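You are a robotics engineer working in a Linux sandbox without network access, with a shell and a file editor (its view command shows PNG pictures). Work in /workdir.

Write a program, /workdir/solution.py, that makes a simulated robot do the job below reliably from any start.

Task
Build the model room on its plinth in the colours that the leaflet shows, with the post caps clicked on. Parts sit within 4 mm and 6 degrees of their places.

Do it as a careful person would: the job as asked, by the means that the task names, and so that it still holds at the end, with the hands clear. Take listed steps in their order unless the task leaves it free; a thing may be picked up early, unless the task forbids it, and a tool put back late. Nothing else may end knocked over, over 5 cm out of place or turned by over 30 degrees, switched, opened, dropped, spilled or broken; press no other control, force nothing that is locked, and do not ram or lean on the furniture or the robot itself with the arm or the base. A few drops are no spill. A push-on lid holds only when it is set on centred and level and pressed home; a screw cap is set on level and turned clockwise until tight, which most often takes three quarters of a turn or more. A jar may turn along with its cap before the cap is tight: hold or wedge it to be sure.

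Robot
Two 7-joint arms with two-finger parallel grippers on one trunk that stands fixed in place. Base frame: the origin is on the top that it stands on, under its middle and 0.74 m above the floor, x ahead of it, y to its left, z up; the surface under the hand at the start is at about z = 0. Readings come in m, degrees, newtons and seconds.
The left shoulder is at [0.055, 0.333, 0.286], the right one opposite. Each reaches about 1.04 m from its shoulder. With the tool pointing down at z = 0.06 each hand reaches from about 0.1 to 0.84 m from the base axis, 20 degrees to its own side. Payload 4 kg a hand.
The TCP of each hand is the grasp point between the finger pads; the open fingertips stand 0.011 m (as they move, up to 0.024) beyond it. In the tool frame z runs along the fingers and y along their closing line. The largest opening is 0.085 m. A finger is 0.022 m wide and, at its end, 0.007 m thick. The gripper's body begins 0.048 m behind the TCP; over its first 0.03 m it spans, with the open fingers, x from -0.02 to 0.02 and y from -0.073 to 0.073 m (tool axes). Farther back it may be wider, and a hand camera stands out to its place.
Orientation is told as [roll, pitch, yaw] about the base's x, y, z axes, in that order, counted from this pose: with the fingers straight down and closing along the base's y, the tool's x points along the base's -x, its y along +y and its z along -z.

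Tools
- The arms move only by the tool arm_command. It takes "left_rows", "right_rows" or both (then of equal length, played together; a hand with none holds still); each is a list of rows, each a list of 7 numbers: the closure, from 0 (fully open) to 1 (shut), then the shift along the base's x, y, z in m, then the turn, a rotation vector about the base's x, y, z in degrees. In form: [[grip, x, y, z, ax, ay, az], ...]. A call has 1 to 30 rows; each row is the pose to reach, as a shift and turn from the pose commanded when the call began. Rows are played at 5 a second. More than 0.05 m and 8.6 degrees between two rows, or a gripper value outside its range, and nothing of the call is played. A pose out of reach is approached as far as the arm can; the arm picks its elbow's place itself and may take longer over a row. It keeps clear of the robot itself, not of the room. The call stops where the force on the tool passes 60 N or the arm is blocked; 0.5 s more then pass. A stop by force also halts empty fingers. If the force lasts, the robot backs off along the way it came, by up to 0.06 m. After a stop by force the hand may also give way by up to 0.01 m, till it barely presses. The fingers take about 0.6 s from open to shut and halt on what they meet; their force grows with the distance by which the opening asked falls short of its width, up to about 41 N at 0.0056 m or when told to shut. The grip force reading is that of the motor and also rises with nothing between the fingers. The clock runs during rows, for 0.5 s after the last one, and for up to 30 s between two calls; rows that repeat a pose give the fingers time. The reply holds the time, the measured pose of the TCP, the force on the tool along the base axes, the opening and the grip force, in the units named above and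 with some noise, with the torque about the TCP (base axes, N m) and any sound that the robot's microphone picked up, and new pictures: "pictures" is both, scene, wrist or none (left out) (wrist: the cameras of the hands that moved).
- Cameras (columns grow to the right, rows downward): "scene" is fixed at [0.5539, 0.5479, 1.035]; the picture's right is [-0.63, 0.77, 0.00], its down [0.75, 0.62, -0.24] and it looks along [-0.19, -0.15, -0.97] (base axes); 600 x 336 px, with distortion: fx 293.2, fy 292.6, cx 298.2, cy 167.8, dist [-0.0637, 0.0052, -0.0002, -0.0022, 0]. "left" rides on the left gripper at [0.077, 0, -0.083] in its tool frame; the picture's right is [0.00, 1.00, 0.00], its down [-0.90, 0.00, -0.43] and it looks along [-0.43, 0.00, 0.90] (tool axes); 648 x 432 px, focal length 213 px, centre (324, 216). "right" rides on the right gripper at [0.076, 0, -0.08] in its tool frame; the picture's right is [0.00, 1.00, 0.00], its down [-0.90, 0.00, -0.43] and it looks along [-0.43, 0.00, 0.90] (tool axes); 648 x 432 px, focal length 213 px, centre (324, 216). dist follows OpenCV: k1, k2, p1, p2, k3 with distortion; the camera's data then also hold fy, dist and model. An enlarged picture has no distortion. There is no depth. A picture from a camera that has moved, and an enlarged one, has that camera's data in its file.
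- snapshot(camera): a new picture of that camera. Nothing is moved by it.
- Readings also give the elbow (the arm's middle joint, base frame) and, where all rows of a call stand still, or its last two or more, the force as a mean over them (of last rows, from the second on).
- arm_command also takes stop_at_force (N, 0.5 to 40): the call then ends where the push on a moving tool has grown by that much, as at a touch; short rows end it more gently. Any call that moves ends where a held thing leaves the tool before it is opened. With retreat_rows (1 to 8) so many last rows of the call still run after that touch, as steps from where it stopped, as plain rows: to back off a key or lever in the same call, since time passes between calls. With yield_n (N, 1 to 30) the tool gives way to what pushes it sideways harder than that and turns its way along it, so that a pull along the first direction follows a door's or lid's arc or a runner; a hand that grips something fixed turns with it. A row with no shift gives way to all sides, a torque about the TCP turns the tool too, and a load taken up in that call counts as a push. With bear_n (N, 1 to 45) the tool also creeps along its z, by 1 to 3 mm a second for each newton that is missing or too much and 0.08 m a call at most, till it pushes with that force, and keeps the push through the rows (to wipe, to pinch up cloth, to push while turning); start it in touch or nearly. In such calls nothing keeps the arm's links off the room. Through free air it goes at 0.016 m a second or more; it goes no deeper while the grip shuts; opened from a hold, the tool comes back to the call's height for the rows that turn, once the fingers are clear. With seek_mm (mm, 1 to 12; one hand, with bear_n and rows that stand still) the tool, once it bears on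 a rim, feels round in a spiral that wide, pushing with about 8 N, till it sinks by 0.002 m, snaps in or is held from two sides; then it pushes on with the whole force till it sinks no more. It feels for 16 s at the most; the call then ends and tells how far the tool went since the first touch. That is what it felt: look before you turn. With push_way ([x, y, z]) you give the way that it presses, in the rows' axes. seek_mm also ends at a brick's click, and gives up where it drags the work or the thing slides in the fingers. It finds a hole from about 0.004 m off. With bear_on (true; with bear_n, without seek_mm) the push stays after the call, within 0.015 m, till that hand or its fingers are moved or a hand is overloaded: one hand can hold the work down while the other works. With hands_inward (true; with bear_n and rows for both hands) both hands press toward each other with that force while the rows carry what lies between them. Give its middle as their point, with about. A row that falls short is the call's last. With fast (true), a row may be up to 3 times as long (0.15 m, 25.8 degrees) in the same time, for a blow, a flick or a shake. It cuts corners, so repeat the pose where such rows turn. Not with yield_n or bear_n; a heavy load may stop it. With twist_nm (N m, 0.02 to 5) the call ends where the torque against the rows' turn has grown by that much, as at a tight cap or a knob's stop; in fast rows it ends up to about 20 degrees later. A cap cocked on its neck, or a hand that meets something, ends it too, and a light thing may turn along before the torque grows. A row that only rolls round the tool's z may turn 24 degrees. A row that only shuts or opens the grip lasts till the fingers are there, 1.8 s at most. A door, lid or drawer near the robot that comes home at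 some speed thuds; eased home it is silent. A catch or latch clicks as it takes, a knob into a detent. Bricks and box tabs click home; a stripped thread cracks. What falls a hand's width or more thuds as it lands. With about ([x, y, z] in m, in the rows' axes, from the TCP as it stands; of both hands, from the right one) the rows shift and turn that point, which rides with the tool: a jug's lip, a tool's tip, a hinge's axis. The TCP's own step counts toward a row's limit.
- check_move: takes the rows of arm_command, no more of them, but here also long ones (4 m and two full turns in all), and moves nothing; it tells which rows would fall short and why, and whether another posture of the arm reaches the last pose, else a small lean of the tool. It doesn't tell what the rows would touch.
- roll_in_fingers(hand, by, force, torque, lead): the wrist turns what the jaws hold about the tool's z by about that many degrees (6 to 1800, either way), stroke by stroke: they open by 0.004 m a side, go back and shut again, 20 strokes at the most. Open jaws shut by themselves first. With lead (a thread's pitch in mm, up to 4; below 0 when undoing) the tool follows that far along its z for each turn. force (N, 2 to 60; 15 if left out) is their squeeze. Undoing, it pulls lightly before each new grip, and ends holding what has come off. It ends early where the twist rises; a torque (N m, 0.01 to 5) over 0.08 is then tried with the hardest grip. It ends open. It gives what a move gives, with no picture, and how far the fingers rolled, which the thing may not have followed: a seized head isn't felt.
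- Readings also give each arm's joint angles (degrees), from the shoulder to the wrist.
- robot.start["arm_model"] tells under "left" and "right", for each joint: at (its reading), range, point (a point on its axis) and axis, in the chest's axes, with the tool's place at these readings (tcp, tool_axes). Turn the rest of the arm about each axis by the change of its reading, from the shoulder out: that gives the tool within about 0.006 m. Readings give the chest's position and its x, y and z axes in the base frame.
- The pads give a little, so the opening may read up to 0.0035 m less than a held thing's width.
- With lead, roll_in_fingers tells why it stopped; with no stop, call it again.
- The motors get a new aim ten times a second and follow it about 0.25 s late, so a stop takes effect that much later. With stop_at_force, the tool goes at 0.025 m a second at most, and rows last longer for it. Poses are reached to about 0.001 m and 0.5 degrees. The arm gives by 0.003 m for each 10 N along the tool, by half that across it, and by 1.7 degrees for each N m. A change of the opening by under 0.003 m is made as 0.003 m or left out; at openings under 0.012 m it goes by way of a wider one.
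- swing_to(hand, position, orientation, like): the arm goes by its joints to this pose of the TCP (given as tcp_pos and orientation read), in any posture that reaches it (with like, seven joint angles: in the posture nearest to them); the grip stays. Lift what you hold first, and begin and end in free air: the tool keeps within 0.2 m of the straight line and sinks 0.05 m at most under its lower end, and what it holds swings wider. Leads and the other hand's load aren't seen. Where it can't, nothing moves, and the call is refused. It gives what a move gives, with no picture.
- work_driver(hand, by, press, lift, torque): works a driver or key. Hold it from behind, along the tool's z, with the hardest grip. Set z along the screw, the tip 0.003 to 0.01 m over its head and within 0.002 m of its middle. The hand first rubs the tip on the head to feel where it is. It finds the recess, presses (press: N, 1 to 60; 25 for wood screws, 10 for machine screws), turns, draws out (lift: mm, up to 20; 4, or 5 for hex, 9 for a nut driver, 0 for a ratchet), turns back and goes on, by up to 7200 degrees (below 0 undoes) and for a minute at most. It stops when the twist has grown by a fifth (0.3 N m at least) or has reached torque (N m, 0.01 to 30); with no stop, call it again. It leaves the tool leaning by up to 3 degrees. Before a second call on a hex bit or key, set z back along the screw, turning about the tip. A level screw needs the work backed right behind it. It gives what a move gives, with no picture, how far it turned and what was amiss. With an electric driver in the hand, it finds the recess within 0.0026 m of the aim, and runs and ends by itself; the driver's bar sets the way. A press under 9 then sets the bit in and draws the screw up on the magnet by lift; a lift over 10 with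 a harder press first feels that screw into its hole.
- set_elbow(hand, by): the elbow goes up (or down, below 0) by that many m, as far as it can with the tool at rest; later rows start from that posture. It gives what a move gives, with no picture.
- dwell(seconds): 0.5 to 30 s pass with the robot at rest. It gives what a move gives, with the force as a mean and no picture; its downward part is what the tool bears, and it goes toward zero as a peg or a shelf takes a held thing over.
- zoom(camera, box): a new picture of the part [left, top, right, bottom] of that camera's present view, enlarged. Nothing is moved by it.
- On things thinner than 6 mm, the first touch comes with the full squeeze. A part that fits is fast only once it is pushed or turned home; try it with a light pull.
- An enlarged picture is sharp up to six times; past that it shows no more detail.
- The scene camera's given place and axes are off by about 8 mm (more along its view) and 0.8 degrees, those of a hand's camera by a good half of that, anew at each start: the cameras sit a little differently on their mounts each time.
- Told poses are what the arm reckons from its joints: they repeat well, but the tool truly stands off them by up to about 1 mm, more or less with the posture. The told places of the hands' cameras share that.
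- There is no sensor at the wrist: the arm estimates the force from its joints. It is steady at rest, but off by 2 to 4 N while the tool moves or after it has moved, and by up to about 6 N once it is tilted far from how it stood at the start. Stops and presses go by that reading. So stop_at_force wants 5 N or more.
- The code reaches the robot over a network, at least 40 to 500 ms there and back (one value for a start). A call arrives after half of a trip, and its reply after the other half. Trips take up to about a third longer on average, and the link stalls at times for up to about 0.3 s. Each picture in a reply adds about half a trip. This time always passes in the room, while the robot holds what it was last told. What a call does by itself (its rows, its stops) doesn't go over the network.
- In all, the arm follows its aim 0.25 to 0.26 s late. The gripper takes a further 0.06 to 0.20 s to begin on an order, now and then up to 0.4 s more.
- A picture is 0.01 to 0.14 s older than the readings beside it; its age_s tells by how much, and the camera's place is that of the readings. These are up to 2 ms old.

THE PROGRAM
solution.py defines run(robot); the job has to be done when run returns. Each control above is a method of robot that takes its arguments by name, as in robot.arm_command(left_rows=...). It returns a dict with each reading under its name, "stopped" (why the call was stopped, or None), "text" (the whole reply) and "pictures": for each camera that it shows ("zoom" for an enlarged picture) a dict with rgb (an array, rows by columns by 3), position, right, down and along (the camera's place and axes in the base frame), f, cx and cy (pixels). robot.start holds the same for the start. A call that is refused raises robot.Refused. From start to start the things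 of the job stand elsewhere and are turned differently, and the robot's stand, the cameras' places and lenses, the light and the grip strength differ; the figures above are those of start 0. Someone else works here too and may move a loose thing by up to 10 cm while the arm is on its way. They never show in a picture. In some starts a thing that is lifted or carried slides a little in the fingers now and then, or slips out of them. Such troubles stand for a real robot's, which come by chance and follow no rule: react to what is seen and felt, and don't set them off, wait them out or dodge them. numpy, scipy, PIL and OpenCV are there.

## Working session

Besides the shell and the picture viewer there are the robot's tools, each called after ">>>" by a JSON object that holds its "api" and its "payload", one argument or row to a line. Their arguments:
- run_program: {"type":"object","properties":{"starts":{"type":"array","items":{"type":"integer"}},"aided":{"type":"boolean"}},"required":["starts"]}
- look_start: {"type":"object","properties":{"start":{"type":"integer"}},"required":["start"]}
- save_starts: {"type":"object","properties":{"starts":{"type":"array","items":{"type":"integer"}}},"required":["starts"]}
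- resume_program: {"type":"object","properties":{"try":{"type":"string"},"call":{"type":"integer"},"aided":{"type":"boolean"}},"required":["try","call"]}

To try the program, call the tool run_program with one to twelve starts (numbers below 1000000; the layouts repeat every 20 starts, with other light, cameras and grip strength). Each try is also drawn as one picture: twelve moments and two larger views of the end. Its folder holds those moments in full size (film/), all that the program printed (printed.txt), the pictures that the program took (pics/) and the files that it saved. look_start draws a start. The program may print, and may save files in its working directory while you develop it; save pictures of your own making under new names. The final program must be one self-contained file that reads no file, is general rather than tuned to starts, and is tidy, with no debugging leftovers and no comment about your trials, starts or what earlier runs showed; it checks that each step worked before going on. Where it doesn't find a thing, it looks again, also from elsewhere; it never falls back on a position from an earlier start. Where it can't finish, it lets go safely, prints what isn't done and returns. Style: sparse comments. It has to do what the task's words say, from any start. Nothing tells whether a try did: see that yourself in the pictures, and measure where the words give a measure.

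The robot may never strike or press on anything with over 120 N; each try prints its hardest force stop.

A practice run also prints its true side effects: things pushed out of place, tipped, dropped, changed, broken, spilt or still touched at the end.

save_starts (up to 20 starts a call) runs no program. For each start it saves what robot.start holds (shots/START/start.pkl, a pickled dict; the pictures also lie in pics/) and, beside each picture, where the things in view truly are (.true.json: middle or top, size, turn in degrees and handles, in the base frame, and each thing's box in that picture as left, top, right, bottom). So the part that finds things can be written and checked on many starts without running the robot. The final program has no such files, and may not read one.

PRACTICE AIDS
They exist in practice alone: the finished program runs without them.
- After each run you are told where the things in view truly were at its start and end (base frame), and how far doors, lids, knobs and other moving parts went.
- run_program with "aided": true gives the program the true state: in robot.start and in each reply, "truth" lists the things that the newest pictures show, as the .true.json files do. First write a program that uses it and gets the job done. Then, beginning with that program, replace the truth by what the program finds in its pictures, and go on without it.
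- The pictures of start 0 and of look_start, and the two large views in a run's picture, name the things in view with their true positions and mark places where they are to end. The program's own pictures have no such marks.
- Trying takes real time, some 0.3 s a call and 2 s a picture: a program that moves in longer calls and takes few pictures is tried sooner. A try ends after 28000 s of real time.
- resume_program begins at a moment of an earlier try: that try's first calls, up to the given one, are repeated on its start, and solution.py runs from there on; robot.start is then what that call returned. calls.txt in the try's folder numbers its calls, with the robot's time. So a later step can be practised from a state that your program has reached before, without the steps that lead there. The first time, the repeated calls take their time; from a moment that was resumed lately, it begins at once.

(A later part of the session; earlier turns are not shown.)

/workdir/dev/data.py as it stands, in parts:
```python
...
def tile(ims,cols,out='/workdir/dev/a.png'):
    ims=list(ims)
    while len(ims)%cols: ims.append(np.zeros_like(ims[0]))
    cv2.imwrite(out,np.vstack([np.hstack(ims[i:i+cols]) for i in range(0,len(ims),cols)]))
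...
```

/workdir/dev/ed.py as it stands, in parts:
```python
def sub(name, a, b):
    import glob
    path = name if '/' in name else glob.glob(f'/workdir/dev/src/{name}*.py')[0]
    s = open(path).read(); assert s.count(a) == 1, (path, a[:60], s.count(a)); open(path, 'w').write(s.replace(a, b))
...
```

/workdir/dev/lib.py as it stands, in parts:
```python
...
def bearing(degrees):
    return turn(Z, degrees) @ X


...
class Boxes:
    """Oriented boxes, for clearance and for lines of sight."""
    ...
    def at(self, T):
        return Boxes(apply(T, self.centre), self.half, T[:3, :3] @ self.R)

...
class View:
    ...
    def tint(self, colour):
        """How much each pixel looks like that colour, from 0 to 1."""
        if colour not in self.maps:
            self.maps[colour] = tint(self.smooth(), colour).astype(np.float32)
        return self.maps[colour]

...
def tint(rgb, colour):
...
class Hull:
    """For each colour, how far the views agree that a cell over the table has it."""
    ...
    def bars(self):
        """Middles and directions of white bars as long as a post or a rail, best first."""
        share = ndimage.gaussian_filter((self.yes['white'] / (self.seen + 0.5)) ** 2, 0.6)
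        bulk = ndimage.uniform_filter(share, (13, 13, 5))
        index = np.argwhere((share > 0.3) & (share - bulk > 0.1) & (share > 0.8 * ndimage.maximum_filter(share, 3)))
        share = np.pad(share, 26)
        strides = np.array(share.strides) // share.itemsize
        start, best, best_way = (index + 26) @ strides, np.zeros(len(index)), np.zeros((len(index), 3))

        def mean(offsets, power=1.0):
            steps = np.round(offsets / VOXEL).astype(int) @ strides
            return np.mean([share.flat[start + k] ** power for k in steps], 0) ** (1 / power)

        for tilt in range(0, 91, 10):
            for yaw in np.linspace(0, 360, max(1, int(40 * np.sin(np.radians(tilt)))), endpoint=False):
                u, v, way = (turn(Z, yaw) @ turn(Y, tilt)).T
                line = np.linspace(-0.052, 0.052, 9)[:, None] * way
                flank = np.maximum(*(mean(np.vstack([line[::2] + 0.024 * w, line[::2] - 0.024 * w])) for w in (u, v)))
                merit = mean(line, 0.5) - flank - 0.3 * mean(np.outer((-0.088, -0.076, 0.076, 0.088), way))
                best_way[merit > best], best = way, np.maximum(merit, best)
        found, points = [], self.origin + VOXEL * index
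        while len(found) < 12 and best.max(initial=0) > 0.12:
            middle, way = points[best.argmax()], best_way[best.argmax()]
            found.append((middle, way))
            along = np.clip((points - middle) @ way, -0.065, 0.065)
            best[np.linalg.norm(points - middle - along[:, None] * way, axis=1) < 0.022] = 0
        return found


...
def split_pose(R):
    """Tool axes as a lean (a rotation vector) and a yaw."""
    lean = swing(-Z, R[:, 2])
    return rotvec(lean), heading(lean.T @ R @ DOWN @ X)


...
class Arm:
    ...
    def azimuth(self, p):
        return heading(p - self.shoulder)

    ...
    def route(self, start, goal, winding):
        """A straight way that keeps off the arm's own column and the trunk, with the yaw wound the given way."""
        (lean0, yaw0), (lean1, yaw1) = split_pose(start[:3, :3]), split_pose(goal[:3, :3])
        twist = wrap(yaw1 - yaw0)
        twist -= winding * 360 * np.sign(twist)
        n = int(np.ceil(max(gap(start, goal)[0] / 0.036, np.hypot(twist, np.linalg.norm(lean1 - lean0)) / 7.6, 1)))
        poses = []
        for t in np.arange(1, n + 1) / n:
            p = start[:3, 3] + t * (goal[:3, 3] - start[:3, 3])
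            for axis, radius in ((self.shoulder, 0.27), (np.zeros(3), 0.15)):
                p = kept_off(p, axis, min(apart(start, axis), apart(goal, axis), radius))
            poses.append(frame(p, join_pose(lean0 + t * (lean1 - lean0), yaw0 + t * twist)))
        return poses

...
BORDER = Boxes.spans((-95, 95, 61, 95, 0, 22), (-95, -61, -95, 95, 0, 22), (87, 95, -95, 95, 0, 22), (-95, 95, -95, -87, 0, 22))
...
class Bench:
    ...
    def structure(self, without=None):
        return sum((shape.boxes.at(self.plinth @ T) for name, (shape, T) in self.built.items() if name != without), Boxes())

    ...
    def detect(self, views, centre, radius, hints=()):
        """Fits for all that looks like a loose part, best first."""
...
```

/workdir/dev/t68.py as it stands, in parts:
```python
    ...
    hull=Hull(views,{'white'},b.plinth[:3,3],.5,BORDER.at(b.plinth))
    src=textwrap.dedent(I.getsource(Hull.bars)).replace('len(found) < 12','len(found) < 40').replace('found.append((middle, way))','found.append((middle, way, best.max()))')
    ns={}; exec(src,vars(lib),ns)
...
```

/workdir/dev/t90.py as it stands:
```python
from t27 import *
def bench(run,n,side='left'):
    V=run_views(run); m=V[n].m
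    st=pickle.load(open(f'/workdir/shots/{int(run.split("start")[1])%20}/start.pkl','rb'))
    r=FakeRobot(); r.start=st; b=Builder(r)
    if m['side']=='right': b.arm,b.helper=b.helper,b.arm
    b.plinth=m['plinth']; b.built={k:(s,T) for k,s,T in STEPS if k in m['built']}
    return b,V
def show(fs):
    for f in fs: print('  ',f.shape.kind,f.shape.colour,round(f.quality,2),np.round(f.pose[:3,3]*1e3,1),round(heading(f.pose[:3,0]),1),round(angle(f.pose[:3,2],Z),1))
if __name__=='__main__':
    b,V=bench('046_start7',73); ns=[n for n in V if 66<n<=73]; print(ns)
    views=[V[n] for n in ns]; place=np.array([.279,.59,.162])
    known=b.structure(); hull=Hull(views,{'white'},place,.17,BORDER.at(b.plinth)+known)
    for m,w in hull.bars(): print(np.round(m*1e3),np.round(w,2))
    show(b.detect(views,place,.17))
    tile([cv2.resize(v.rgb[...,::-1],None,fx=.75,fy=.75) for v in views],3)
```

View /workdir/dev/a.png

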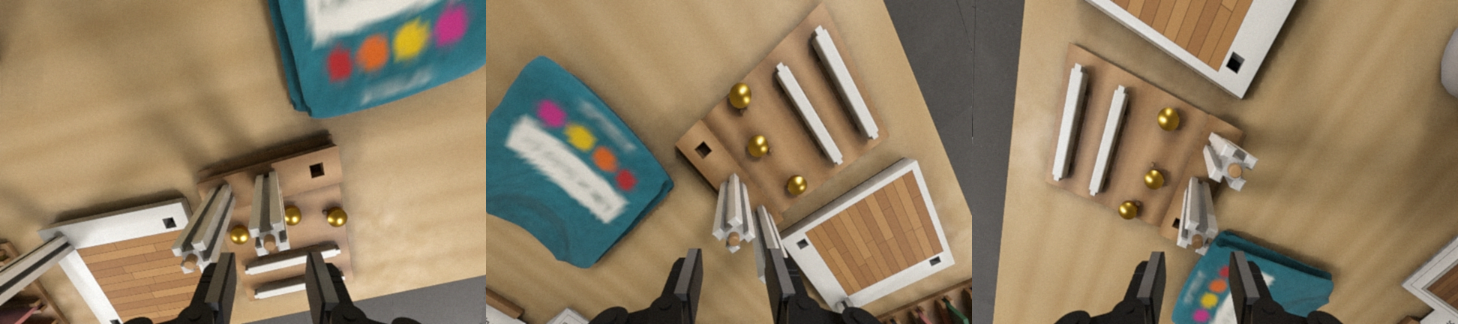

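```bash
cd /workdir/dev && cat ed.py && python3 - <<'EOF'
from ed import *
sub('p4','''        """A straight way that keeps off the arm's own column and the trunk, with the yaw wound the given way."""
        (lean0, yaw0), (lean1, yaw1) = split_pose(start[:3, :3]), split_pose(goal[:3, :3])
''','''        """A way in front of the arm's own column and clear of the trunk, with the yaw wound the given way."""
        (lean0, yaw0), (lean1, yaw1) = split_pose(start[:3, :3]), split_pose(goal[:3, :3])
        out0, out1 = self.azimuth(start[:3, 3]), self.azimuth(goal[:3, 3])
''')
sub('p4','''            p = start[:3, 3] + t * (goal[:3, 3] - start[:3, 3])
''','''            p = start[:3, 3] + t * (goal[:3, 3] - start[:3, 3])
            if abs(out1 - out0) > 120:
                radius = (1 - t) * self.radius(start[:3, 3]) + t * self.radius(goal[:3, 3])
                p[:2] = (self.shoulder + radius * bearing(out0 + t * (out1 - out0)))[:2]
''')
EOF
cd /workdir; for s in 4 10 1; do echo "=== $s"; grep -n "STRESS\|!!\|drag\|shove" runs/046_start$s/log.txt | head -14 | cut -c1-170; done
```

```text
def sub(name, a, b):
    import glob
    path = name if '/' in name else glob.glob(f'/workdir/dev/src/{name}*.py')[0]
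    s = open(path).read(); assert s.count(a) == 1, (path, a[:60], s.count(a)); open(path, 'w').write(s.replace(a, b))
def between(name, a, b, new):
    import glob
    path = name if '/' in name else glob.glob(f'/workdir/dev/src/{name}*.py')[0]
    s = open(path).read(); assert s.count(a) == 1, (path, a[:60], s.count(a)); i = s.index(a); j = s.index(b, i + 1) if b else len(s)
    open(path, 'w').write(s[:i] + new + s[j:])
=== 4
25:[69]  STRESS drop at (316,413,227)
26:[69]  !! do Dropped('the part slipped out of the fingers')
46:[114]  STRESS drop at (280,591,152)
47:[114]  !! do Dropped('the part slipped out of the fingers')
69:[163]  STRESS drop at (415,236,227)
70:[163]  !! do Dropped('the part slipped out of the fingers')
74:[172]  !! do Trouble('the hand has no room to take the dado')
78:[181]  !! do Trouble('the hand has no room to take the dado')
83:[196]  !! do Trouble('the hand has no room to take the dado')
87:[205]  !! do Trouble('the hand has no room to take the dado')
91:[214]  !! do Trouble('the hand has no room to take the dado')
96:[229]  !! do Trouble('the hand has no room to take the dado')
100:[238]  !! do Trouble('the hand has no room to take the dado')
104:[247]  !! do Trouble('the hand has no room to take the dado')
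=== 10
25:[70]  STRESS drop at (443,-197,297)
26:[70]  !! do Dropped('the part slipped out of the fingers')
44:[110]  !! do Trouble('the hand has no room to take the post')
49:[119]  !! do Trouble('the hand has no room to take the post')
54:[128]  !! do Trouble('the hand has no room to take the post')
60:[143]  !! do Trouble('the hand has no room to take the post')
65:[152]  !! do Trouble('the hand has no room to take the post')
70:[161]  !! do Trouble('the hand has no room to take the post')
76:[176]  !! do Trouble('the hand has no room to take the post')
81:[185]  !! do Trouble('the hand has no room to take the post')
86:[194]  !! do Trouble('the hand has no room to take the post')
92:[209]  !! do Trouble('the hand has no room to take the post')
97:[218]  !! do Trouble('the hand has no room to take the post')
102:[227]  !! do Trouble('the hand has no room to take the post')
=== 1
3:[26] drag (318.5,385.5,46.0) pitch0 by(108.8,-34.1,0.0)
60:[162]  !! do Trouble('the hand has no room to take the post')
91:[231]  STRESS drop at (-13,635,68)
92:[231]  !! do Dropped('the part slipped out of the fingers')
112:[285]  STRESS drop at (33,638,92)
113:[285]  !! do Dropped('the part slipped out of the fingers')
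146:[382]  STRESS drop at (326,340,225)
147:[382]  !! do Dropped('the part slipped out of the fingers')
151:[391]  drag (331.4,336.9,60.6) pitch0 by(7.0,39.4,0.0)
152:[396]  !! do Trouble('the rail had to be slid clear first')
156:[405]  drag (327.5,350.1,58.4) pitch0 by(3.5,19.7,0.0)
157:[410]  !! do Trouble('the rail had to be slid clear first')
163:[425]  drag (333.6,349.2,57.8) pitch0 by(3.4,19.7,0.0)
164:[430]  !! do Trouble('the rail had to be slid clear first')
```

```bash
cd /workdir && python3 - <<'EOF'
import cv2,glob,numpy as np
rows=[]
for s,lo,hi in ((4,164,172),(10,100,110),(1,383,391)):
    fs=[f for f in sorted(glob.glob(f'runs/046_start{s}/o*_insp.jpg')) if lo<=int(f.split('/o')[-1][:4])<=hi][-3:]
    print(fs)
    rows.append(np.hstack([cv2.resize(cv2.imread(f),(540,360)) for f in fs]))
cv2.imwrite('dev/a.png',np.vstack(rows))
EOF
sed -n 71,74p runs/046_start4/log.txt | cut -c1-170; sed -n 27,44p runs/046_start10/log.txt | cut -c1-170;  sed -n 148,166p runs/046_start1/log.txt | cut -c1-170
```

```text
['runs/046_start4/o0168_insp.jpg', 'runs/046_start4/o0170_insp.jpg', 'runs/046_start4/o0172_insp.jpg']
['runs/046_start10/o0106_insp.jpg', 'runs/046_start10/o0108_insp.jpg', 'runs/046_start10/o0110_insp.jpg']
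['runs/046_start1/o0387_insp.jpg', 'runs/046_start1/o0389_insp.jpg', 'runs/046_start1/o0391_insp.jpg']
[166] do =========== blue dado panel t=354 cpu=54
[172]  inspect -> 
       dado/blu q1.20 s0.92 n367 (409.1,245.8,14.1)y38.5t55.4 true(409,245,14)y-142t54
[172]  !! do Trouble('the hand has no room to take the dado')
[73] do =========== post 2 t=189 cpu=37
[79]  inspect -> 
       cap/gol q1.13 s0.87 n156 (454.9,-113.5,16.7)y-0.0t0.0 true(455,-113,17)y-31t0
       cap/gol q1.11 s0.86 n168 (421.9,-169.3,16.6)y0.2t0.0 true(422,-169,17)y162t0
       post/whi q1.08 s0.87 n205 (380.1,-164.6,90.6)y0.2t0.0 true(380,-164,90)y90t0
       post/whi q1.02 s0.82 n286 (388.9,-228.8,74.9)y5.8t153.1 true(390,-228,76)y5t27
[79]  pick post/whi q1.08 s0.87 n205 (380.1,-164.6,90.6)y0.2t0.0 true(380,-164,90)y90t0 grip(0,0,44) pitch0 cost0.0 open38
[85]  pick -> w0.0219
[89]  measure_hold -> post/whi q0.84 s0.69 n156 (483.3,-290.8,122.7)y-107.7t0.2 true(484,-291,123)y-108t0 hold(0.2,-0.4,44.7)(-0.2,0.1,-0.1)
[94]   measure_hold -> post/whi q0.83 s0.66 n118 (483.1,-296.0,103.0)y-107.8t0.1 true(484,-296,103)y-108t0 hold(-0.2,-0.1,44.7)(-0.2,0.2,-0.1)
[96]  plant -> True tcp(482.6,-290.1,129.5) seat(484.1,-291.6,129.3) () true(483,-290,85)y-107t1
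[104]  find_in_place -> off(-0.0,-0.2,0.8)t0.2 seat(483.9,-291.0,84.9) true(484,-291,85)y-108t0
[104]  measure_pegs -> (-71.9,71.4) (72.2,71.8)
[104] do =========== post 3 t=270 cpu=42
[110]  inspect -> 
       cap/gol q1.05 s0.80 n156 (421.8,-169.7,17.3)y0.0t0.0 true(422,-169,17)y162t0
       post/whi q1.00 s0.80 n214 (388.9,-229.0,75.6)y5.5t153.0 true(391,-228,76)y5t27
[110]  !! do Trouble('the hand has no room to take the post')
[385] do =========== right dado rail t=881 cpu=124
[391]  inspect -> 
       rail/whi q1.03 s0.89 n348 (331.1,334.9,29.6)y169.9t0.0 true(331,335,29)y-10t0
[391]  drag (331.4,336.9,60.6) pitch0 by(7.0,39.4,0.0)
[396]  !! do Trouble('the rail had to be slid clear first')
[399] do =========== right dado rail t=922 cpu=138
[405]  inspect -> 
       rail/whi q0.92 s0.81 n326 (327.2,348.2,28.9)y170.1t90.0 true(333,347,28)y-10t90
[405]  drag (327.5,350.1,58.4) pitch0 by(3.5,19.7,0.0)
[410]  !! do Trouble('the rail had to be slid clear first')
[419] inspect -> 
       rail/whi q0.88 s0.75 n344 (327.0,348.2,28.6)y170.1t90.0 true(333,347,28)y-10t90
[419] do =========== right dado rail t=988 cpu=171
[425]  inspect -> 
       rail/whi q1.08 s0.88 n341 (333.3,347.2,28.3)y170.1t90.0 true(333,347,28)y-10t90
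[425]  drag (333.6,349.2,57.8) pitch0 by(3.4,19.7,0.0)
[430]  !! do Trouble('the rail had to be slid clear first')
[433] do =========== right dado rail t=1043 cpu=202
[439]  inspect -> 
```

View /workdir/dev/a.png

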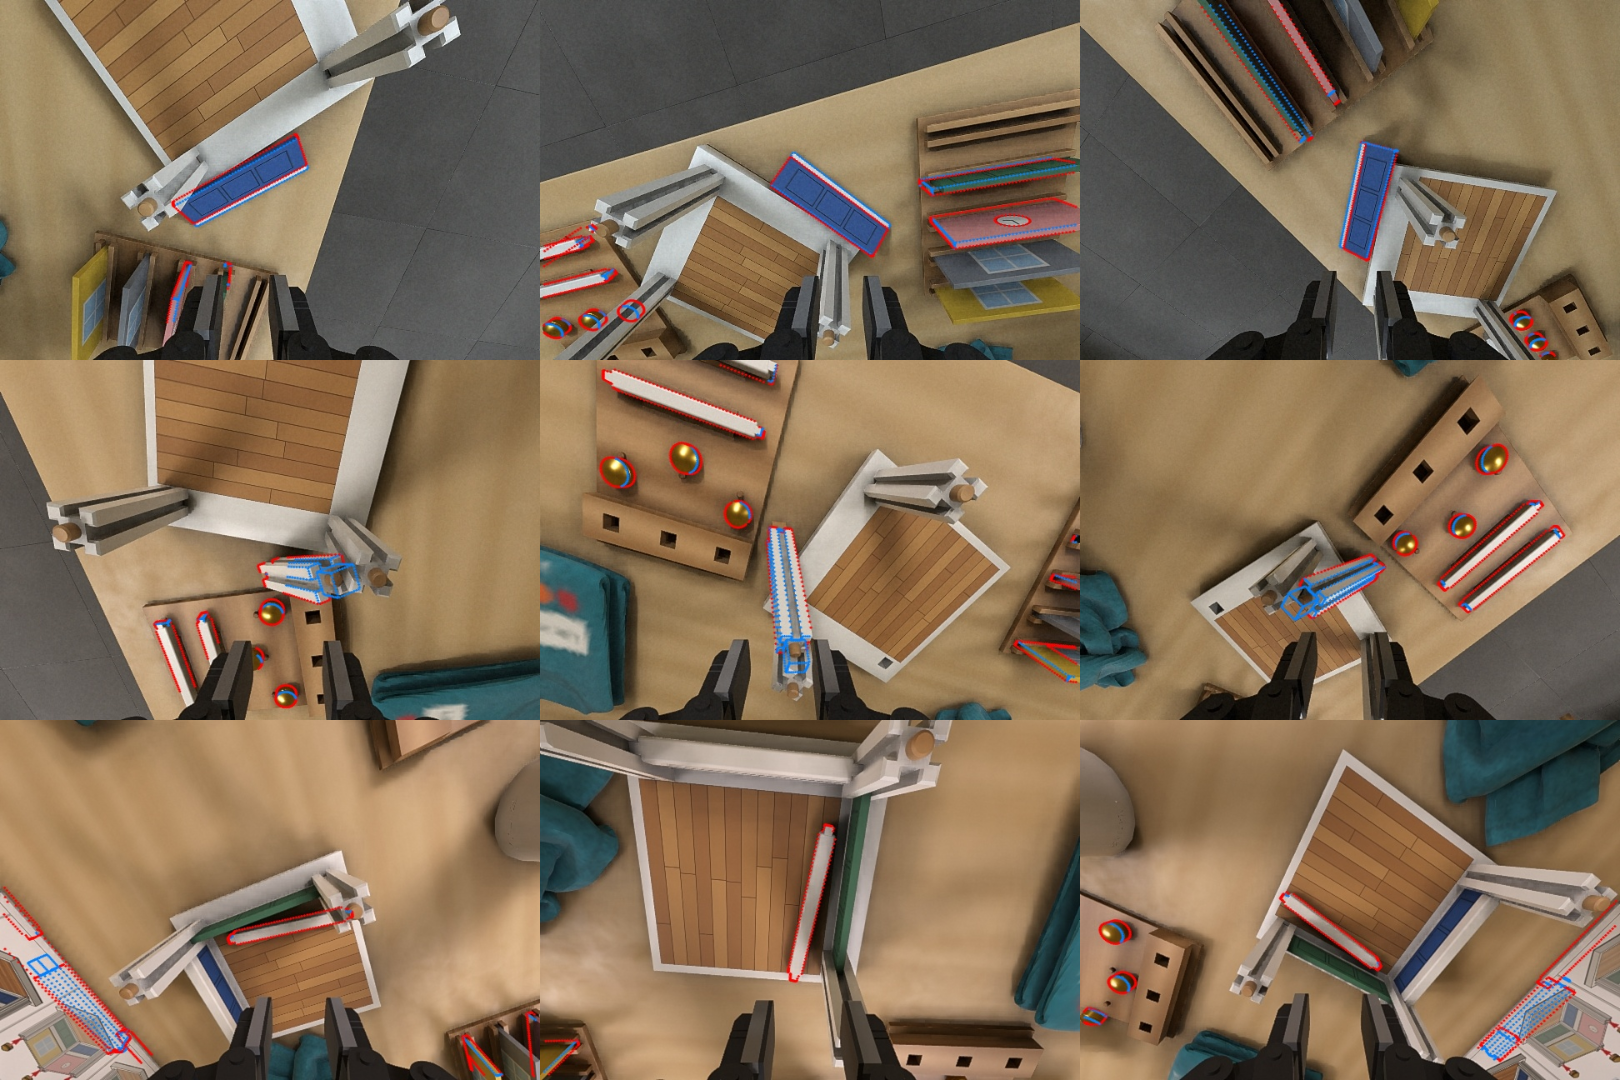

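```bash
cd /workdir && awk -F'[][]' '($2>=391 && $2<=397) || ($2>=405 && $2<=411) || ($2>=425 && $2<=431)' runs/046_start1/moves.txt | cut -c1-170; grep -h "drag\|rail/whi" runs/046_start1/log.txt | sed -n '14,60p' | cut -c1-120 | tail -32; cat dev/src/p2_parts.py | sed -n 95,182p
```

```text
[392] arm l  (331.0,337.4,79.1) F (0.6,0.3,-0.1) w 0.0   J(6,21,10,137,-9,23,-64)
[393] arm l stop=7 (331.2,336.5,59.6) F (0.4,0.3,0.2) w 0.0 TOUCH  J(5,25,8,138,-10,18,-62)
[394] arm l  (331.2,336.5,59.5) F (-0.6,0.3,4.9) w 0.0   J(5,24,8,138,-10,18,-62)
[395] arm l bear=7 (338.1,376.1,52.8) F (0.1,-1.3,0.6) w 0.0   J(-4,26,7,136,-10,18,-55)
[396] arm l  (338.6,375.9,93.5) F (0.2,-1.4,-2.2) w 0.0   J(-2,19,10,134,-7,27,-58)
[397] arm r  (359.8,-329.9,329.3) F (-0.3,-2.6,0.5) w 0.0853   J(20,-2,20,104,0,78,120)
[406] arm l  (327.1,350.1,76.0) F (-0.4,-0.3,0.2) w 0.0   J(-5,21,-1,137,1,22,93)
[407] arm l stop=7 (327.2,350.0,57.9) F (0.5,0.3,0.2) w 0.0 TOUCH  J(-5,25,-1,138,2,17,93)
[408] arm l  (327.2,350.1,57.8) F (-1.0,-2.0,5.2) w 0.0   J(-6,25,-1,138,2,17,93)
[409] arm l bear=7 (331.9,371.4,58.2) F (-0.4,3.3,6.8) w 0.0   J(-10,25,-2,137,3,18,96)
[410] arm l  (330.8,369.8,95.5) F (1.1,0.4,-0.4) w 0.0   J(-11,18,-3,135,2,27,96)
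[411] arm r  (359.8,-329.9,329.3) F (-0.3,-2.7,0.7) w 0.0853   J(20,-2,20,104,0,78,120)
[426] arm l  (333.2,349.2,75.1) F (-0.3,-0.2,-0.8) w 0.0   J(-2,22,3,136,-3,22,113)
[427] arm l stop=7 (334.2,349.5,57.8) F (0.8,-0.7,-1.2) w 0.0 TOUCH  J(-2,25,2,137,-4,18,113)
[428] arm l  (334.0,349.4,57.7) F (-0.2,-0.8,4.0) w 0.0   J(-2,25,2,137,-4,18,113)
[429] arm l bear=7 (337.9,370.6,58.0) F (0.3,2.8,6.0) w 0.0   J(-7,25,2,136,-3,19,116)
[430] arm l  (337.3,369.0,95.4) F (0.6,1.7,-1.8) w 0.0   J(-7,19,2,134,-2,27,115)
[431] arm r  (359.8,-329.9,329.3) F (-0.6,-2.6,0.5) w 0.0853   J(20,-2,20,104,0,78,120)
[405]  drag (327.5,350.1,58.4) pitch0 by(3.5,19.7,0.0)
       rail/whi q0.88 s0.75 n344 (327.0,348.2,28.6)y170.1t90.0 true(333,347,28)y-10t90
       rail/whi q1.08 s0.88 n341 (333.3,347.2,28.3)y170.1t90.0 true(333,347,28)y-10t90
[425]  drag (333.6,349.2,57.8) pitch0 by(3.4,19.7,0.0)
       rail/whi q1.04 s0.86 n330 (333.3,347.1,28.7)y-9.9t90.0 true(333,347,28)y-10t90
[439]  drag (335.2,346.7,58.3) pitch0 by(24.6,-4.3,0.0)
       rail/whi q1.08 s0.88 n314 (333.4,347.0,28.5)y-9.8t90.0 true(333,347,28)y-10t90
[453]  drag (333.8,348.9,58.0) pitch0 by(3.4,19.7,0.0)
       rail/whi q1.01 s0.84 n319 (333.3,347.7,29.1)y-9.8t90.0 true(333,348,28)y-10t90
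       rail/whi q1.05 s0.86 n335 (333.5,347.6,28.5)y-9.8t90.0 true(333,348,28)y-10t90
[473]  drag (333.9,349.5,58.0) pitch0 by(3.4,19.7,0.0)
       rail/whi q1.07 s0.87 n328 (333.3,347.1,28.1)y170.2t90.0 true(333,347,28)y-10t90
[487]  drag (333.6,349.1,57.7) pitch0 by(3.4,19.7,0.0)
       rail/whi q1.07 s0.87 n340 (333.6,347.9,28.6)y170.2t90.0 true(333,348,28)y-10t90
[501]  drag (333.9,349.9,58.2) pitch0 by(3.4,19.7,0.0)
       rail/whi q1.01 s0.83 n323 (333.6,348.1,28.3)y170.3t90.0 true(333,348,28)y-10t90
       rail/whi q0.91 s0.82 n327 (327.3,349.3,28.6)y170.4t90.0 true(333,348,28)y-10t90
[521]  drag (329.3,349.0,58.1) pitch0 by(24.6,-4.2,0.0)
       rail/whi q1.07 s0.88 n327 (333.5,348.2,28.5)y170.3t90.0 true(333,348,28)y-10t90
[535]  drag (333.8,350.2,58.0) pitch0 by(3.4,19.7,0.0)
       rail/whi q1.08 s0.88 n331 (333.6,347.9,28.1)y170.3t90.0 true(333,348,28)y-10t90
[549]  drag (333.9,349.9,57.6) pitch0 by(3.4,19.7,0.0)
       rail/whi q1.02 s0.83 n320 (333.4,347.3,27.9)y170.3t90.0 true(333,347,28)y-10t90
       rail/whi q1.05 s0.86 n334 (333.6,347.3,27.6)y-9.7t90.0 true(333,347,28)y-10t90
[569]  drag (333.9,349.3,57.1) pitch0 by(3.4,19.7,0.0)
       rail/whi q1.06 s0.86 n333 (333.6,347.1,28.4)y170.3t90.0 true(333,347,28)y-10t90
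[583]  drag (333.9,349.1,57.9) pitch0 by(3.4,19.7,0.0)
       rail/whi q1.08 s0.87 n335 (333.5,347.2,28.3)y170.3t90.0 true(333,347,28)y-10t90
[597]  drag (333.8,349.2,57.8) pitch0 by(3.4,19.7,0.0)
       rail/whi q1.03 s0.85 n328 (333.5,346.4,28.5)y-9.8t90.0 true(333,347,28)y-10t90
       rail/whi q1.08 s0.87 n330 (333.4,346.6,28.3)y170.2t90.0 true(333,347,28)y-10t90
[617]  drag (333.7,348.5,57.8) pitch0 by(3.4,19.7,0.0)
        for si, sj in itertools.product((-1, 1), repeat=2):
            way, u, v = np.eye(3)[along], si * np.eye(3)[i], sj * np.eye(3)[j]
            for face, other in ((u, v), (v, u)):
                middle, reach = (u + v) * half - 1.2 * other, way * (half - 1.5)
                rows = edge(middle - reach, middle + reach, face, unit(u + v), SMOOTH, 3.0 if along == 0 else 1.5)
                edges += [row for row in rows if along != 1 or abs(row[1]) > 3 * MM]
    return Shape('rail', 'white', (130, 12, 14), Boxes.spans((-59.3, 59.3, -5.5, 5.5, -6.5, 6.5), (-65, 65, -3, 3, -7, 7)),
                 edges, [np.eye(3), turn(Z, 180), turn(X, 180), turn(Y, 180)])


def cap_shape():
    boxes = sum((Boxes.spans((-11.5, 11.5, -3.1, 3.1, -8.5, 4)).at(frame(R=turn(Z, a))) for a in range(0, 180, 30)),
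                Boxes.spans((-3, 3, -3, 3, 4, 8)))
    edges = lathe([(11.2, -8.5), (12, -7.7), (12, 3.7), (5, 7.7), (1.5, 8.5)], sharp=3)
    return Shape('cap', 'gold', (24, 24, 17), boxes, edges, [turn(Z, a) for a in range(0, 360, 15)])


def plinth_shape():
    edges = prism(BASE, 0, 22, step=5.0) + patch(FLOOR, 22, 5.0)
    for x, y in SOCKETS:
        edges += patch(rectangle(x - 7, x + 7, y - 7, y + 7), 22, 2.0)
    return Shape('plinth', 'white', (190, 190, 22), Boxes.spans((-95, 95, -95, 95, 0, 22)), edges, [np.eye(3)])


SOCKETS = [(-72, 72), (72, 72), (-72, -72)]
BASE, FLOOR = rectangle(-95, 95, -95, 95), rectangle(-61, 87, -87, 61)
DECK, POST_TOP, TENON = 22 * MM, 148 * MM, 18 * MM
PLINTH, POST, PEG, RAIL, CAP = plinth_shape(), post_shape(), peg_shape(), rail_shape(), cap_shape()
SKIRTING, WINDOW = rectangle(-65, 65, -21, -15), rectangle(-29, 29, -30, 23)
CLOCK = [14.3 * bearing(a)[:2] + (0, 5.7) for a in range(0, 360, 15)]
BLUE, GREEN = (panel_shape('dado', colour, 42, SKIRTING) for colour in ('blue', 'green'))
PINK = panel_shape('wall', 'pink', 68, CLOCK)
YELLOW = panel_shape('wall', 'yellow', 68, WINDOW)
PANELS, GROOVED = ('dado', 'wall'), ('dado', 'wall', 'rail')
PARTS = [POST, RAIL, CAP, BLUE, GREEN, PINK, YELLOW]


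def left_wall(z):
    return frame(np.array([-72, 0, z]) * MM, turn(Z, 90))


def right_wall(z):
    return frame(np.array([0, 72, z]) * MM)


# The leaflet's steps: what goes where, in the plinth's frame.
STEPS = ([(f'post {i + 1}', POST, frame(np.array([x, y, 85]) * MM)) for i, (x, y) in enumerate(SOCKETS)]
         + [('blue dado panel', BLUE, left_wall(43)), ('green dado panel', GREEN, right_wall(43)),
            ('left dado rail', RAIL, left_wall(71)), ('right dado rail', RAIL, right_wall(71)),
            ('pink clock wall', PINK, left_wall(112)), ('yellow window wall', YELLOW, right_wall(112))]
         + [(f'post cap {i + 1}', CAP, frame(np.array([x, y, 156.5]) * MM)) for i, (x, y) in enumerate(SOCKETS)])

WIDE_OPEN = 0.085


def fingertip(opening):
    """How far the fingertips stand beyond the TCP."""
    return 0.024 + 0.0572 * (np.sqrt(1 - (opening / 0.1144 - 0.096) ** 2) - 0.995)


def finger_boxes(opening):
    w, tip = opening / 2 / MM, fingertip(opening) / MM
    boxes = Boxes()
    for s in (-1, 1):
        boxes += Boxes.spans((-11, 11, s * w, s * (w + 7), tip - 37.5, tip),
                             (-9, 9, s * (w + 7), s * (w + 13), tip - 42, tip - 6))
    return boxes


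def palm_boxes(opening):
    w, tip = opening / 2 / MM, fingertip(opening) / MM
    boxes = Boxes.spans((-10, 10, -22, 22, -68, -53), (-20, 20, -42, 42, -95, -68))
    for s in (-1, 1):
        knuckle = (0, s * (58 + w * 0.24), -68 - w * 0.5)
        boxes += Boxes.spans((-14, 14, s * (w + 3), s * (w + 28), tip - 55, tip - 40))
        boxes += Boxes.bar((0, s * (w + 9), tip - 54), (0, s * 14, -88), 38, 12)
        boxes += Boxes.bar((0, s * (w + 24), tip - 44), knuckle, 28, 13)
    return boxes


def wrist_boxes():
    drums = Boxes.spans((-37, 37, -16, 16, -200, -92), (-43, 43, -18, 18, -355, -200))
    boxes = Boxes.spans((-59, -34, -19, 19, -127, -84), (36, 80, -46, 46, -172, -138), (34, 70, -6, 6, -126, -100))
    return sum((drums.at(frame(R=turn(Z, a))) for a in range(0, 180, 45)), boxes)


CAMERA_HOUSING = Boxes.spans((-16, 16, -14, 14, -30, 0))
TRUNK = Boxes.spans((-15, 15, -15, 15, 0, 250), (-112, 62, -25, 25, 65, 112), (-46, 46, -46, 46, 0, 65))  # its foot
```

```bash
cd /workdir && sed -n 52,66p runs/046_start1/log.txt | cut -c1-170; ls runs/046_start1/plan* runs/046_start4/plan* runs/046_start10/plan* | tr '\n' ' ' | sed 's#runs/046_##g'; cat dev/t87.py
```

```text
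[148]   untwist -> [-55.7   1.  -57.   97.9   0.9  81.5 115.1]
[155]  inspect -> 
       rail/whi q1.15 s0.95 n370 (55.8,160.3,15.5)y90.0t0.0 true(55,160,15)y-90t0
       cap/gol q1.14 s0.92 n163 (110.9,216.4,16.7)y0.1t0.0 true(110,216,17)y-90t0
       rail/whi q1.11 s0.94 n387 (10.8,160.4,15.1)y-89.9t0.0 true(10,160,15)y-90t0
[162]  inspect -> 
       rail/whi q0.63 s0.47 n225 (614.2,455.1,9.7)y90.1t0.0 true(55,160,15)y-90t0
       post/whi q0.71 s0.59 n165 (620.9,446.9,-1.9)y-0.2t90.1 true(424,304,85)y-92t0
[162]  !! do Trouble('the hand has no room to take the post')
[165] do =========== post 3 t=416 cpu=77
[171]  inspect -> 
       rail/whi q0.82 s0.75 n154 (614.5,361.9,3.5)y-90.2t90.0 true(55,160,15)y-90t0
       rail/whi q0.70 s0.60 n182 (615.0,456.5,3.8)y90.1t90.0 true(55,160,15)y-90t0
[177]  inspect -> 
       post/whi q0.63 s0.52 n174 (618.9,247.9,-1.4)y-179.3t90.0 true(424,304,85)y-92t0
start1/plan162.pkl start1/plan391.pkl start1/plan405.pkl start1/plan425.pkl start1/plan439.pkl start1/plan453.pkl start1/plan473.pkl start1/plan487.pkl start1/plan501.pkl start1/plan521.pkl start1/plan535.pkl start1/plan549.pkl start1/plan569.pkl start1/plan583.pkl start1/plan597.pkl start1/plan617.pkl start10/plan110.pkl start10/plan119.pkl start10/plan128.pkl start10/plan143.pkl start10/plan152.pkl start10/plan161.pkl start10/plan176.pkl start10/plan185.pkl start10/plan194.pkl start10/plan209.pkl start10/plan218.pkl start10/plan227.pkl start10/plan243.pkl start10/plan252.pkl start10/plan261.pkl start10/plan276.pkl start4/plan172.pkl start4/plan181.pkl start4/plan196.pkl start4/plan205.pkl start4/plan214.pkl start4/plan229.pkl start4/plan238.pkl start4/plan247.pkl start4/plan262.pkl start4/plan271.pkl start4/plan280.pkl start4/plan296.pkl start4/plan305.pkl start4/plan314.pkl start4/plan329.pkl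 from t84 import *
import time
def dry(b):
    b.drag=lambda T,s,f: print('   drag',np.round(T[:3,3]*1e3),round(heading(T[:3,0])),round(angle(T[:3,2],-Z)),np.round(s*1e3))
    b.travel=lambda T,arm=None: print('   travel',np.round(T[:3,3]*1e3),round(heading(T[:3,0])),round(angle(T[:3,2],-Z)))
    b.arm.touch=lambda T: False
    b.arm.feel=lambda T,f: print('   feel',np.round(T[:3,3]*1e3))
    b.arm.move=lambda *a,**k: True
def purpose(b,sh,target): return lambda g: min(b.best_setting(sh,target,g.tool,g.width)[0], 2+(b.best_rest(g.tool,g.width) if sh is CAP else b.best_handover(sh,g.tool,g.width))[0])
if __name__=='__main__':
    b,V=offline('044_start320'); dry(b)
    b.plinth=frame((.387,.325,0),turn(Z,-13)); b.built={n:(s,T) for n,s,T in STEPS[:7]}
    th=QT(PINK,pickle.load(open('s320.pkl','rb'))[0],1); th=type('T',(),th._asdict())()
    b.loose=[th,QT(YELLOW,frame((.314,.101,.042),turn(Z,75)),1)]
    b.note_prop(th); print(b.prop.centre,b.prop.half,heading(b.prop.R[0,:,0]))
    t=time.time(); print(b.plan_grip(th,purpose(b,PINK,STEPS[7][2])),time.time()-t)
    for k in range(2): print(b.nudge(th,purpose(b,PINK,STEPS[7][2])),time.time()-t)
    for n in (248,257):
        b,th=planner('041_start317',n); dry(b); b.loose=[t for t in b.loose if t.pose[2,3]<.03 or t.shape is not RAIL]
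        t=time.time()
        for k in range(3): print(b.nudge(th,purpose(b,RAIL,STEPS[5][2])),time.time()-t)
```

```bash
cd /workdir && grep -n "STRESS\|!!\|drag\|shove\|put_aside ->" runs/046_start8/log.txt runs/046_start9/log.txt runs/046_start6/log.txt -h | cut -c1-150
```

```text
13:[39]  STRESS drop at (300,564,318)
14:[39]  !! do Dropped('the part slipped out of the fingers')
49:[125]  !! do Trouble('the hand has no room to take the post')
64:[174]  !! do Trouble('the hand has no room to take the post')
71:[189]  !! do Trouble('the hand has no room to take the post')
84:[221]  !! do Trouble('the hand has no room to take the post')
109:[293]   !! pick Trouble('the fingers met something beside the post')
116:[309]   !! pick Trouble('the fingers met something beside the post')
123:[321]   !! pick Trouble('the post is not where it was')
130:[333]   !! pick Trouble('the post is not where it was')
138:[344]   !! pick Trouble('the post is not where it was')
159:[389]   !! pick Trouble('the post is not where it was')
239:[626]  STRESS drop at (324,241,258)
240:[626]  !! do Dropped('the part slipped out of the fingers')
265:[694]  STRESS drop at (358,539,233)
266:[694]  !! do Dropped('the part slipped out of the fingers')
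284:[747]  STRESS drop at (344,591,55)
285:[747]  !! do Dropped('the part slipped out of the fingers')
3:[25] drag (394.2,300.4,46.0) pitch0 by(33.8,-17.3,0.0)
72:[215]  STRESS drop at (440,590,54)
73:[215]  !! do Dropped('the part slipped out of the fingers')
91:[265]  STRESS drop at (392,589,64)
92:[265]  !! do Dropped('the part slipped out of the fingers')
143:[426]  STRESS drop at (300,398,232)
144:[426]  !! do Dropped('the part slipped out of the fingers')
151:[441]   !! set_down Trouble('the cap cannot be set down')
154:[443]   !! set_down Trouble('the cap cannot be set down')
156:[484] put_aside -> (-99.5,716.8,0.0)
3:[26] drag (397.1,356.8,46.1) pitch0 by(58.0,-1.7,0.0)
11:[45]  STRESS drop at (293,551,152)
12:[45]  !! do Dropped('the part slipped out of the fingers')
57:[153]  STRESS drop at (406,346,217)
58:[153]  !! do Dropped('the part slipped out of the fingers')
76:[207]  STRESS drop at (401,108,83)
77:[207]  !! do Dropped('the part slipped out of the fingers')
98:[263]  STRESS drop at (407,348,204)
99:[263]  !! do Dropped('the part slipped out of the fingers')
107:[278]  drag (459.3,582.2,48.3) pitch0 by(-6.4,-49.6,0.0)
108:[283]  !! do Trouble('the rail had to be slid clear first')
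137:[385]  STRESS drop at (403,329,100)
138:[385]  !! do Dropped('the part slipped out of the fingers')
146:[408]   !! hand_over Trouble('the other hand did not get the rail')
150:[419]   !! hand_over Trouble('the other hand did not get the rail')
152:[461] put_aside -> (382.5,796.7,0.0)
171:[515]  STRESS drop at (407,346,238)
172:[515]  !! do Dropped('the part slipped out of the fingers')
189:[567]  STRESS drop at (373,336,238)
190:[567]  !! do Dropped('the part slipped out of the fingers')
231:[703]  STRESS drop at (379,599,62)
232:[703]  !! do Dropped('the part slipped out of the fingers')
```

```bash
cd /workdir && sed -n '40,50p;60,64p;104,175p' runs/046_start8/log.txt | grep -v "cap/gol\|measure_\|sweep\|untwist\|inspect ->" | cut -c1-160 | head -70
```

```text
       rail/whi q0.93 s0.84 n130 (-73.5,370.7,-0.3)y90.5t90.0 true(395,590,15)y90t0
       post/whi q0.73 s0.61 n160 (-77.6,387.6,-6.2)y-100.6t90.0 true(280,531,91)y90t4
[125]  !! do Trouble('the hand has no room to take the post')
[128] do =========== post 2 t=327 cpu=68
       rail/whi q0.81 s0.74 n57 (-76.8,188.4,7.7)y-88.9t0.0 true(395,590,15)y90t0
       post/whi q0.72 s0.60 n147 (-82.3,183.0,10.6)y-159.1t90.0 true(280,531,91)y90t4
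       post/whi q0.56 s0.43 n260 (-87.5,223.2,89.2)y1.2t4.1 true(280,531,91)y90t4
[174]  !! do Trouble('the hand has no room to take the post')
       post/whi q0.78 s0.66 n237 (279.3,530.0,91.0)y0.4t4.2 true(280,531,91)y90t4
[286]  pick post/whi q0.78 s0.66 n237 (279.3,530.0,91.0)y0.4t4.2 true(280,531,91)y90t4 grip(0,0,44) pitch0 cost0.0 open38
[293]   !! pick Trouble('the fingers met something beside the post')
[296] do =========== post 2 t=817 cpu=163
       post/whi q0.78 s0.64 n298 (279.6,530.1,91.6)y-0.1t4.2 true(280,531,91)y90t4
[303]  pick post/whi q0.78 s0.64 n298 (279.6,530.1,91.6)y-0.1t4.2 true(280,531,91)y90t4 grip(0,0,44) pitch0 cost0.0 open38
[309]   !! pick Trouble('the fingers met something beside the post')
[312] do =========== post 2 t=849 cpu=167
       post/whi q0.79 s0.67 n282 (279.5,530.1,91.4)y0.1t4.3 true(280,531,91)y90t4
[319]  pick post/whi q0.79 s0.67 n282 (279.5,530.1,91.4)y0.1t4.3 true(280,531,91)y90t4 grip(0,0,44) pitch0 cost0.0 open38
[321]   !! pick Trouble('the post is not where it was')
[324] do =========== post 2 t=876 cpu=171
       post/whi q0.76 s0.68 n269 (279.4,530.1,91.2)y-0.0t4.2 true(280,531,91)y90t4
[330]  pick post/whi q0.76 s0.68 n269 (279.4,530.1,91.2)y-0.0t4.2 true(280,531,91)y90t4 grip(0,0,44) pitch0 cost0.0 open38
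[333]   !! pick Trouble('the post is not where it was')
[336] do =========== post 2 t=905 cpu=176
       post/whi q0.76 s0.70 n267 (279.6,530.1,91.5)y-0.2t4.3 true(280,531,91)y90t4
       post/whi q0.55 s0.41 n247 (294.0,564.1,97.4)y-8.2t12.8 true(294,562,107)y84t16
[342]  pick post/whi q0.76 s0.70 n267 (279.6,530.1,91.5)y-0.2t4.3 true(280,531,91)y90t4 grip(0,0,59) pitch0 cost1.3 open30
[344]   !! pick Trouble('the post is not where it was')
[347] do =========== post 2 t=932 cpu=181
       post/whi q0.71 s0.72 n257 (279.5,530.1,91.4)y-0.0t4.3 true(280,531,91)y90t4
       post/whi q0.97 s0.76 n234 (293.8,560.7,107.1)y-5.4t15.8 true(294,562,107)y84t16
[353]  pick post/whi q0.97 s0.76 n234 (293.8,560.7,107.1)y-5.4t15.8 true(294,562,107)y84t16 grip(-2,0,42) pitch5 cost0.5 open38
[358]  pick -> w0.022
[372]  plant -> True tcp(372.1,258.0,147.8) seat(372.8,259.4,148.0) () true(372,259,85)y-29t1
[380]  find_in_place -> off(-0.2,-0.3,0.9)t0.4 seat(371.7,260.0,84.9) true(372,260,85)y-29t0
[380] do =========== post 3 t=1013 cpu=188
       post/whi q1.00 s0.80 n288 (279.8,535.7,90.4)y-3.0t0.0 true(280,536,90)y87t0
[386]  pick post/whi q1.00 s0.80 n288 (279.8,535.7,90.4)y-3.0t0.0 true(280,536,90)y87t0 grip(0,0,44) pitch0 cost0.0 open38
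[389]   !! pick Trouble('the post is not where it was')
[392] do =========== post 3 t=1041 cpu=191
       post/whi q1.03 s0.82 n291 (279.8,535.5,90.5)y-2.8t0.0 true(280,536,90)y87t0
[398]  pick post/whi q1.03 s0.82 n291 (279.8,535.5,90.5)y-2.8t0.0 true(280,536,90)y87t0 grip(0,0,44) pitch0 cost0.0 open38
[403]  pick -> w0.022
[414]    > arm l bear=12 seek=3 (317.3,455.9,129.7) F (1.3,-0.6,2.2) w 0.022 it sank and bears again, or is held from two sides; the commanded pose 
[414]  plant -> True tcp(317.3,455.9,129.7) seat(317.0,455.5,130.2) () true(318,456,85)y61t0
[422]  find_in_place -> off(-0.2,0.5,0.8)t0.3 seat(316.3,456.0,85.0) true(317,456,85)y61t0
[422] do =========== blue dado panel t=1095 cpu=195
       dado/gre q1.00 s0.87 n335 (376.5,82.9,29.8)y99.3t0.0 true(377,83,29)y99t0
```

View /workdir/runs/046_start8/film.png

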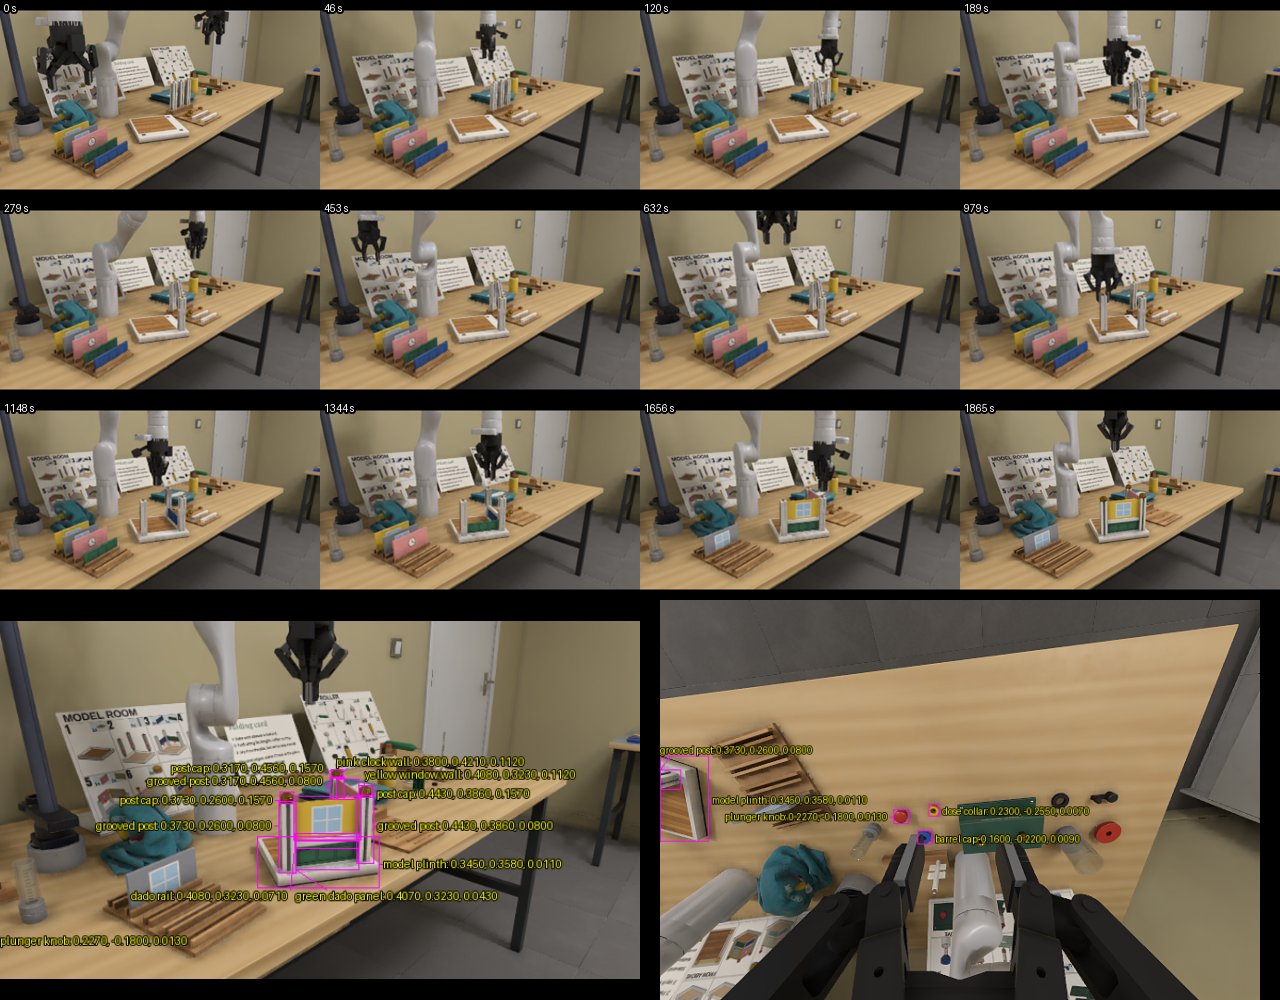

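```bash
cd /workdir/dev && sed -n '15,40p' ../runs/046_start8/log.txt | grep -v "cap/gol\|measure_\|untwist" | cut -c1-200; cat > t91.py <<'EOF'
from t90 import *
import inspect as I, textwrap
src=textwrap.dedent(I.getsource(Hull.bars)).replace('len(found) < 12','len(found) < 30').replace('found.append((middle, way))','found.append((middle, way, best.max()))').replace('> 0.12','> 0.03')
ns_={}; exec(src,vars(lib),ns_); bars=ns_['bars']
for run,lo,hi,place in (('046_start7',66,73,(.279,.59,0)),('046_start8',42,48,(.3,.564,0))):
    b,V=bench(run,hi); ns=[n for n in V if lo<n<=hi]; print(ns)
    views=[V[n] for n in ns]; place=np.array(place)
    known=b.structure()
    good=sum((f.shape.boxes.at(f.pose) for f in b.detect(views,place,.17) if f.quality>.8),Boxes())
    for extra in (Boxes(),good):
        hull=Hull(views,{'white'},place,.17,BORDER.at(b.plinth)+known+extra)
        print(' | '.join(f'{i}:{np.round(m*1e3).astype(int)} z{w[2]:.2f} {s:.2f}' for i,(m,w,s) in enumerate(bars(hull)) if abs(m[0]-.285)<.03 or i<1))
    ims=[cv2.resize(v.rgb[...,::-1],None,fx=.7,fy=.7) for v in views]+[cv2.cvtColor(cv2.resize((v.tint('white')*255).astype(np.uint8),None,fx=.7,fy=.7),cv2.COLOR_GRAY2BGR) for v in views]
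    tile(ims,3,f'a{run[-1]}.png')
cv2.imwrite('a.png',np.vstack([cv2.imread('a7.png'),cv2.imread('a8.png')]))
EOF
python3 t91.py
```

```text
[42] do =========== post 1 t=100 cpu=29
[48]  inspect -> 
       post/whi q1.03 s0.81 n225 (279.4,643.4,90.6)y90.1t0.0 true(280,644,90)y90t0
[54]  inspect -> 
       post/whi q1.03 s0.81 n309 (279.4,643.5,90.7)y-0.0t0.0 true(280,644,90)y90t0
[54]  pick post/whi q1.03 s0.81 n309 (279.4,643.5,90.7)y-0.0t0.0 true(280,644,90)y90t0 grip(0,0,44) pitch0 cost0.0 open38
[60]  pick -> w0.022
[71]  plant -> True tcp(441.7,387.3,129.7) seat(442.1,385.6,130.0) () true(442,387,85)y151t1
[79]  find_in_place -> off(0.0,0.0,0.8)t0.0 seat(442.0,385.7,85.0) true(443,386,85)y151t0
[79] do =========== post 2 t=194 cpu=38
[86]  inspect -> 
[92]  inspect -> 
       rail/whi q1.15 s0.92 n276 (439.0,589.7,14.8)y-90.0t0.0 true(440,590,15)y90t0
       rail/whi q1.17 s0.94 n349 (394.0,589.8,15.5)y90.0t0.0 true(395,590,15)y90t0
[98]  inspect -> 
[106]  inspect -> 
[69, 71, 73]
0:[445 588  14] z0.00 0.69 | 4:[285 540  74] z1.00 0.52 | 12:[289 580  98] z1.00 0.36 | 22:[273 596  90] z0.98 0.22 | 23:[261 536  50] z0.87 0.21 | 26:[261 556  86] z0.87 0.17 | 28:[261 556  30] z0.77 0.16
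0:[285 536  74] z1.00 0.51 | 4:[277 584  74] z0.98 0.35 | 5:[289 592 126] z0.98 0.32 | 11:[285 568 130] z0.87 0.27 | 12:[269 552  70] z0.98 0.24 | 15:[301 608 158] z0.77 0.16 | 17:[309 484  74] z0.87 0.13 | 21:[297 528 162] z0.87 0.10 | 23:[257 532  58] z0.77 0.08 | 28:[261 528 106] z0.77 0.05
[44, 46, 48]
0:[442 590  14] z0.00 0.65 | 3:[298 574  70] z0.98 0.53 | 4:[286 638  94] z1.00 0.50 | 13:[286 542 118] z0.94 0.27 | 18:[282 522 138] z0.94 0.23 | 19:[290 538  58] z0.98 0.23 | 21:[262 666  54] z1.00 0.18 | 23:[266 562  46] z0.77 0.16 | 24:[270 654 150] z0.87 0.14 | 26:[302 578 166] z0.00 0.13 | 29:[274 574 162] z0.50 0.12
0:[298 566 110] z0.94 0.52 | 5:[286 542 118] z0.94 0.28 | 8:[282 522 138] z0.94 0.23 | 9:[290 538  58] z0.98 0.23 | 10:[294 582  26] z0.98 0.19 | 12:[266 562  46] z0.77 0.16 | 14:[274 578 150] z0.87 0.12 | 16:[262 638 170] z0.17 0.10 | 19:[262 570  10] z0.17 0.08 | 23:[266 538 142] z0.64 0.04
```

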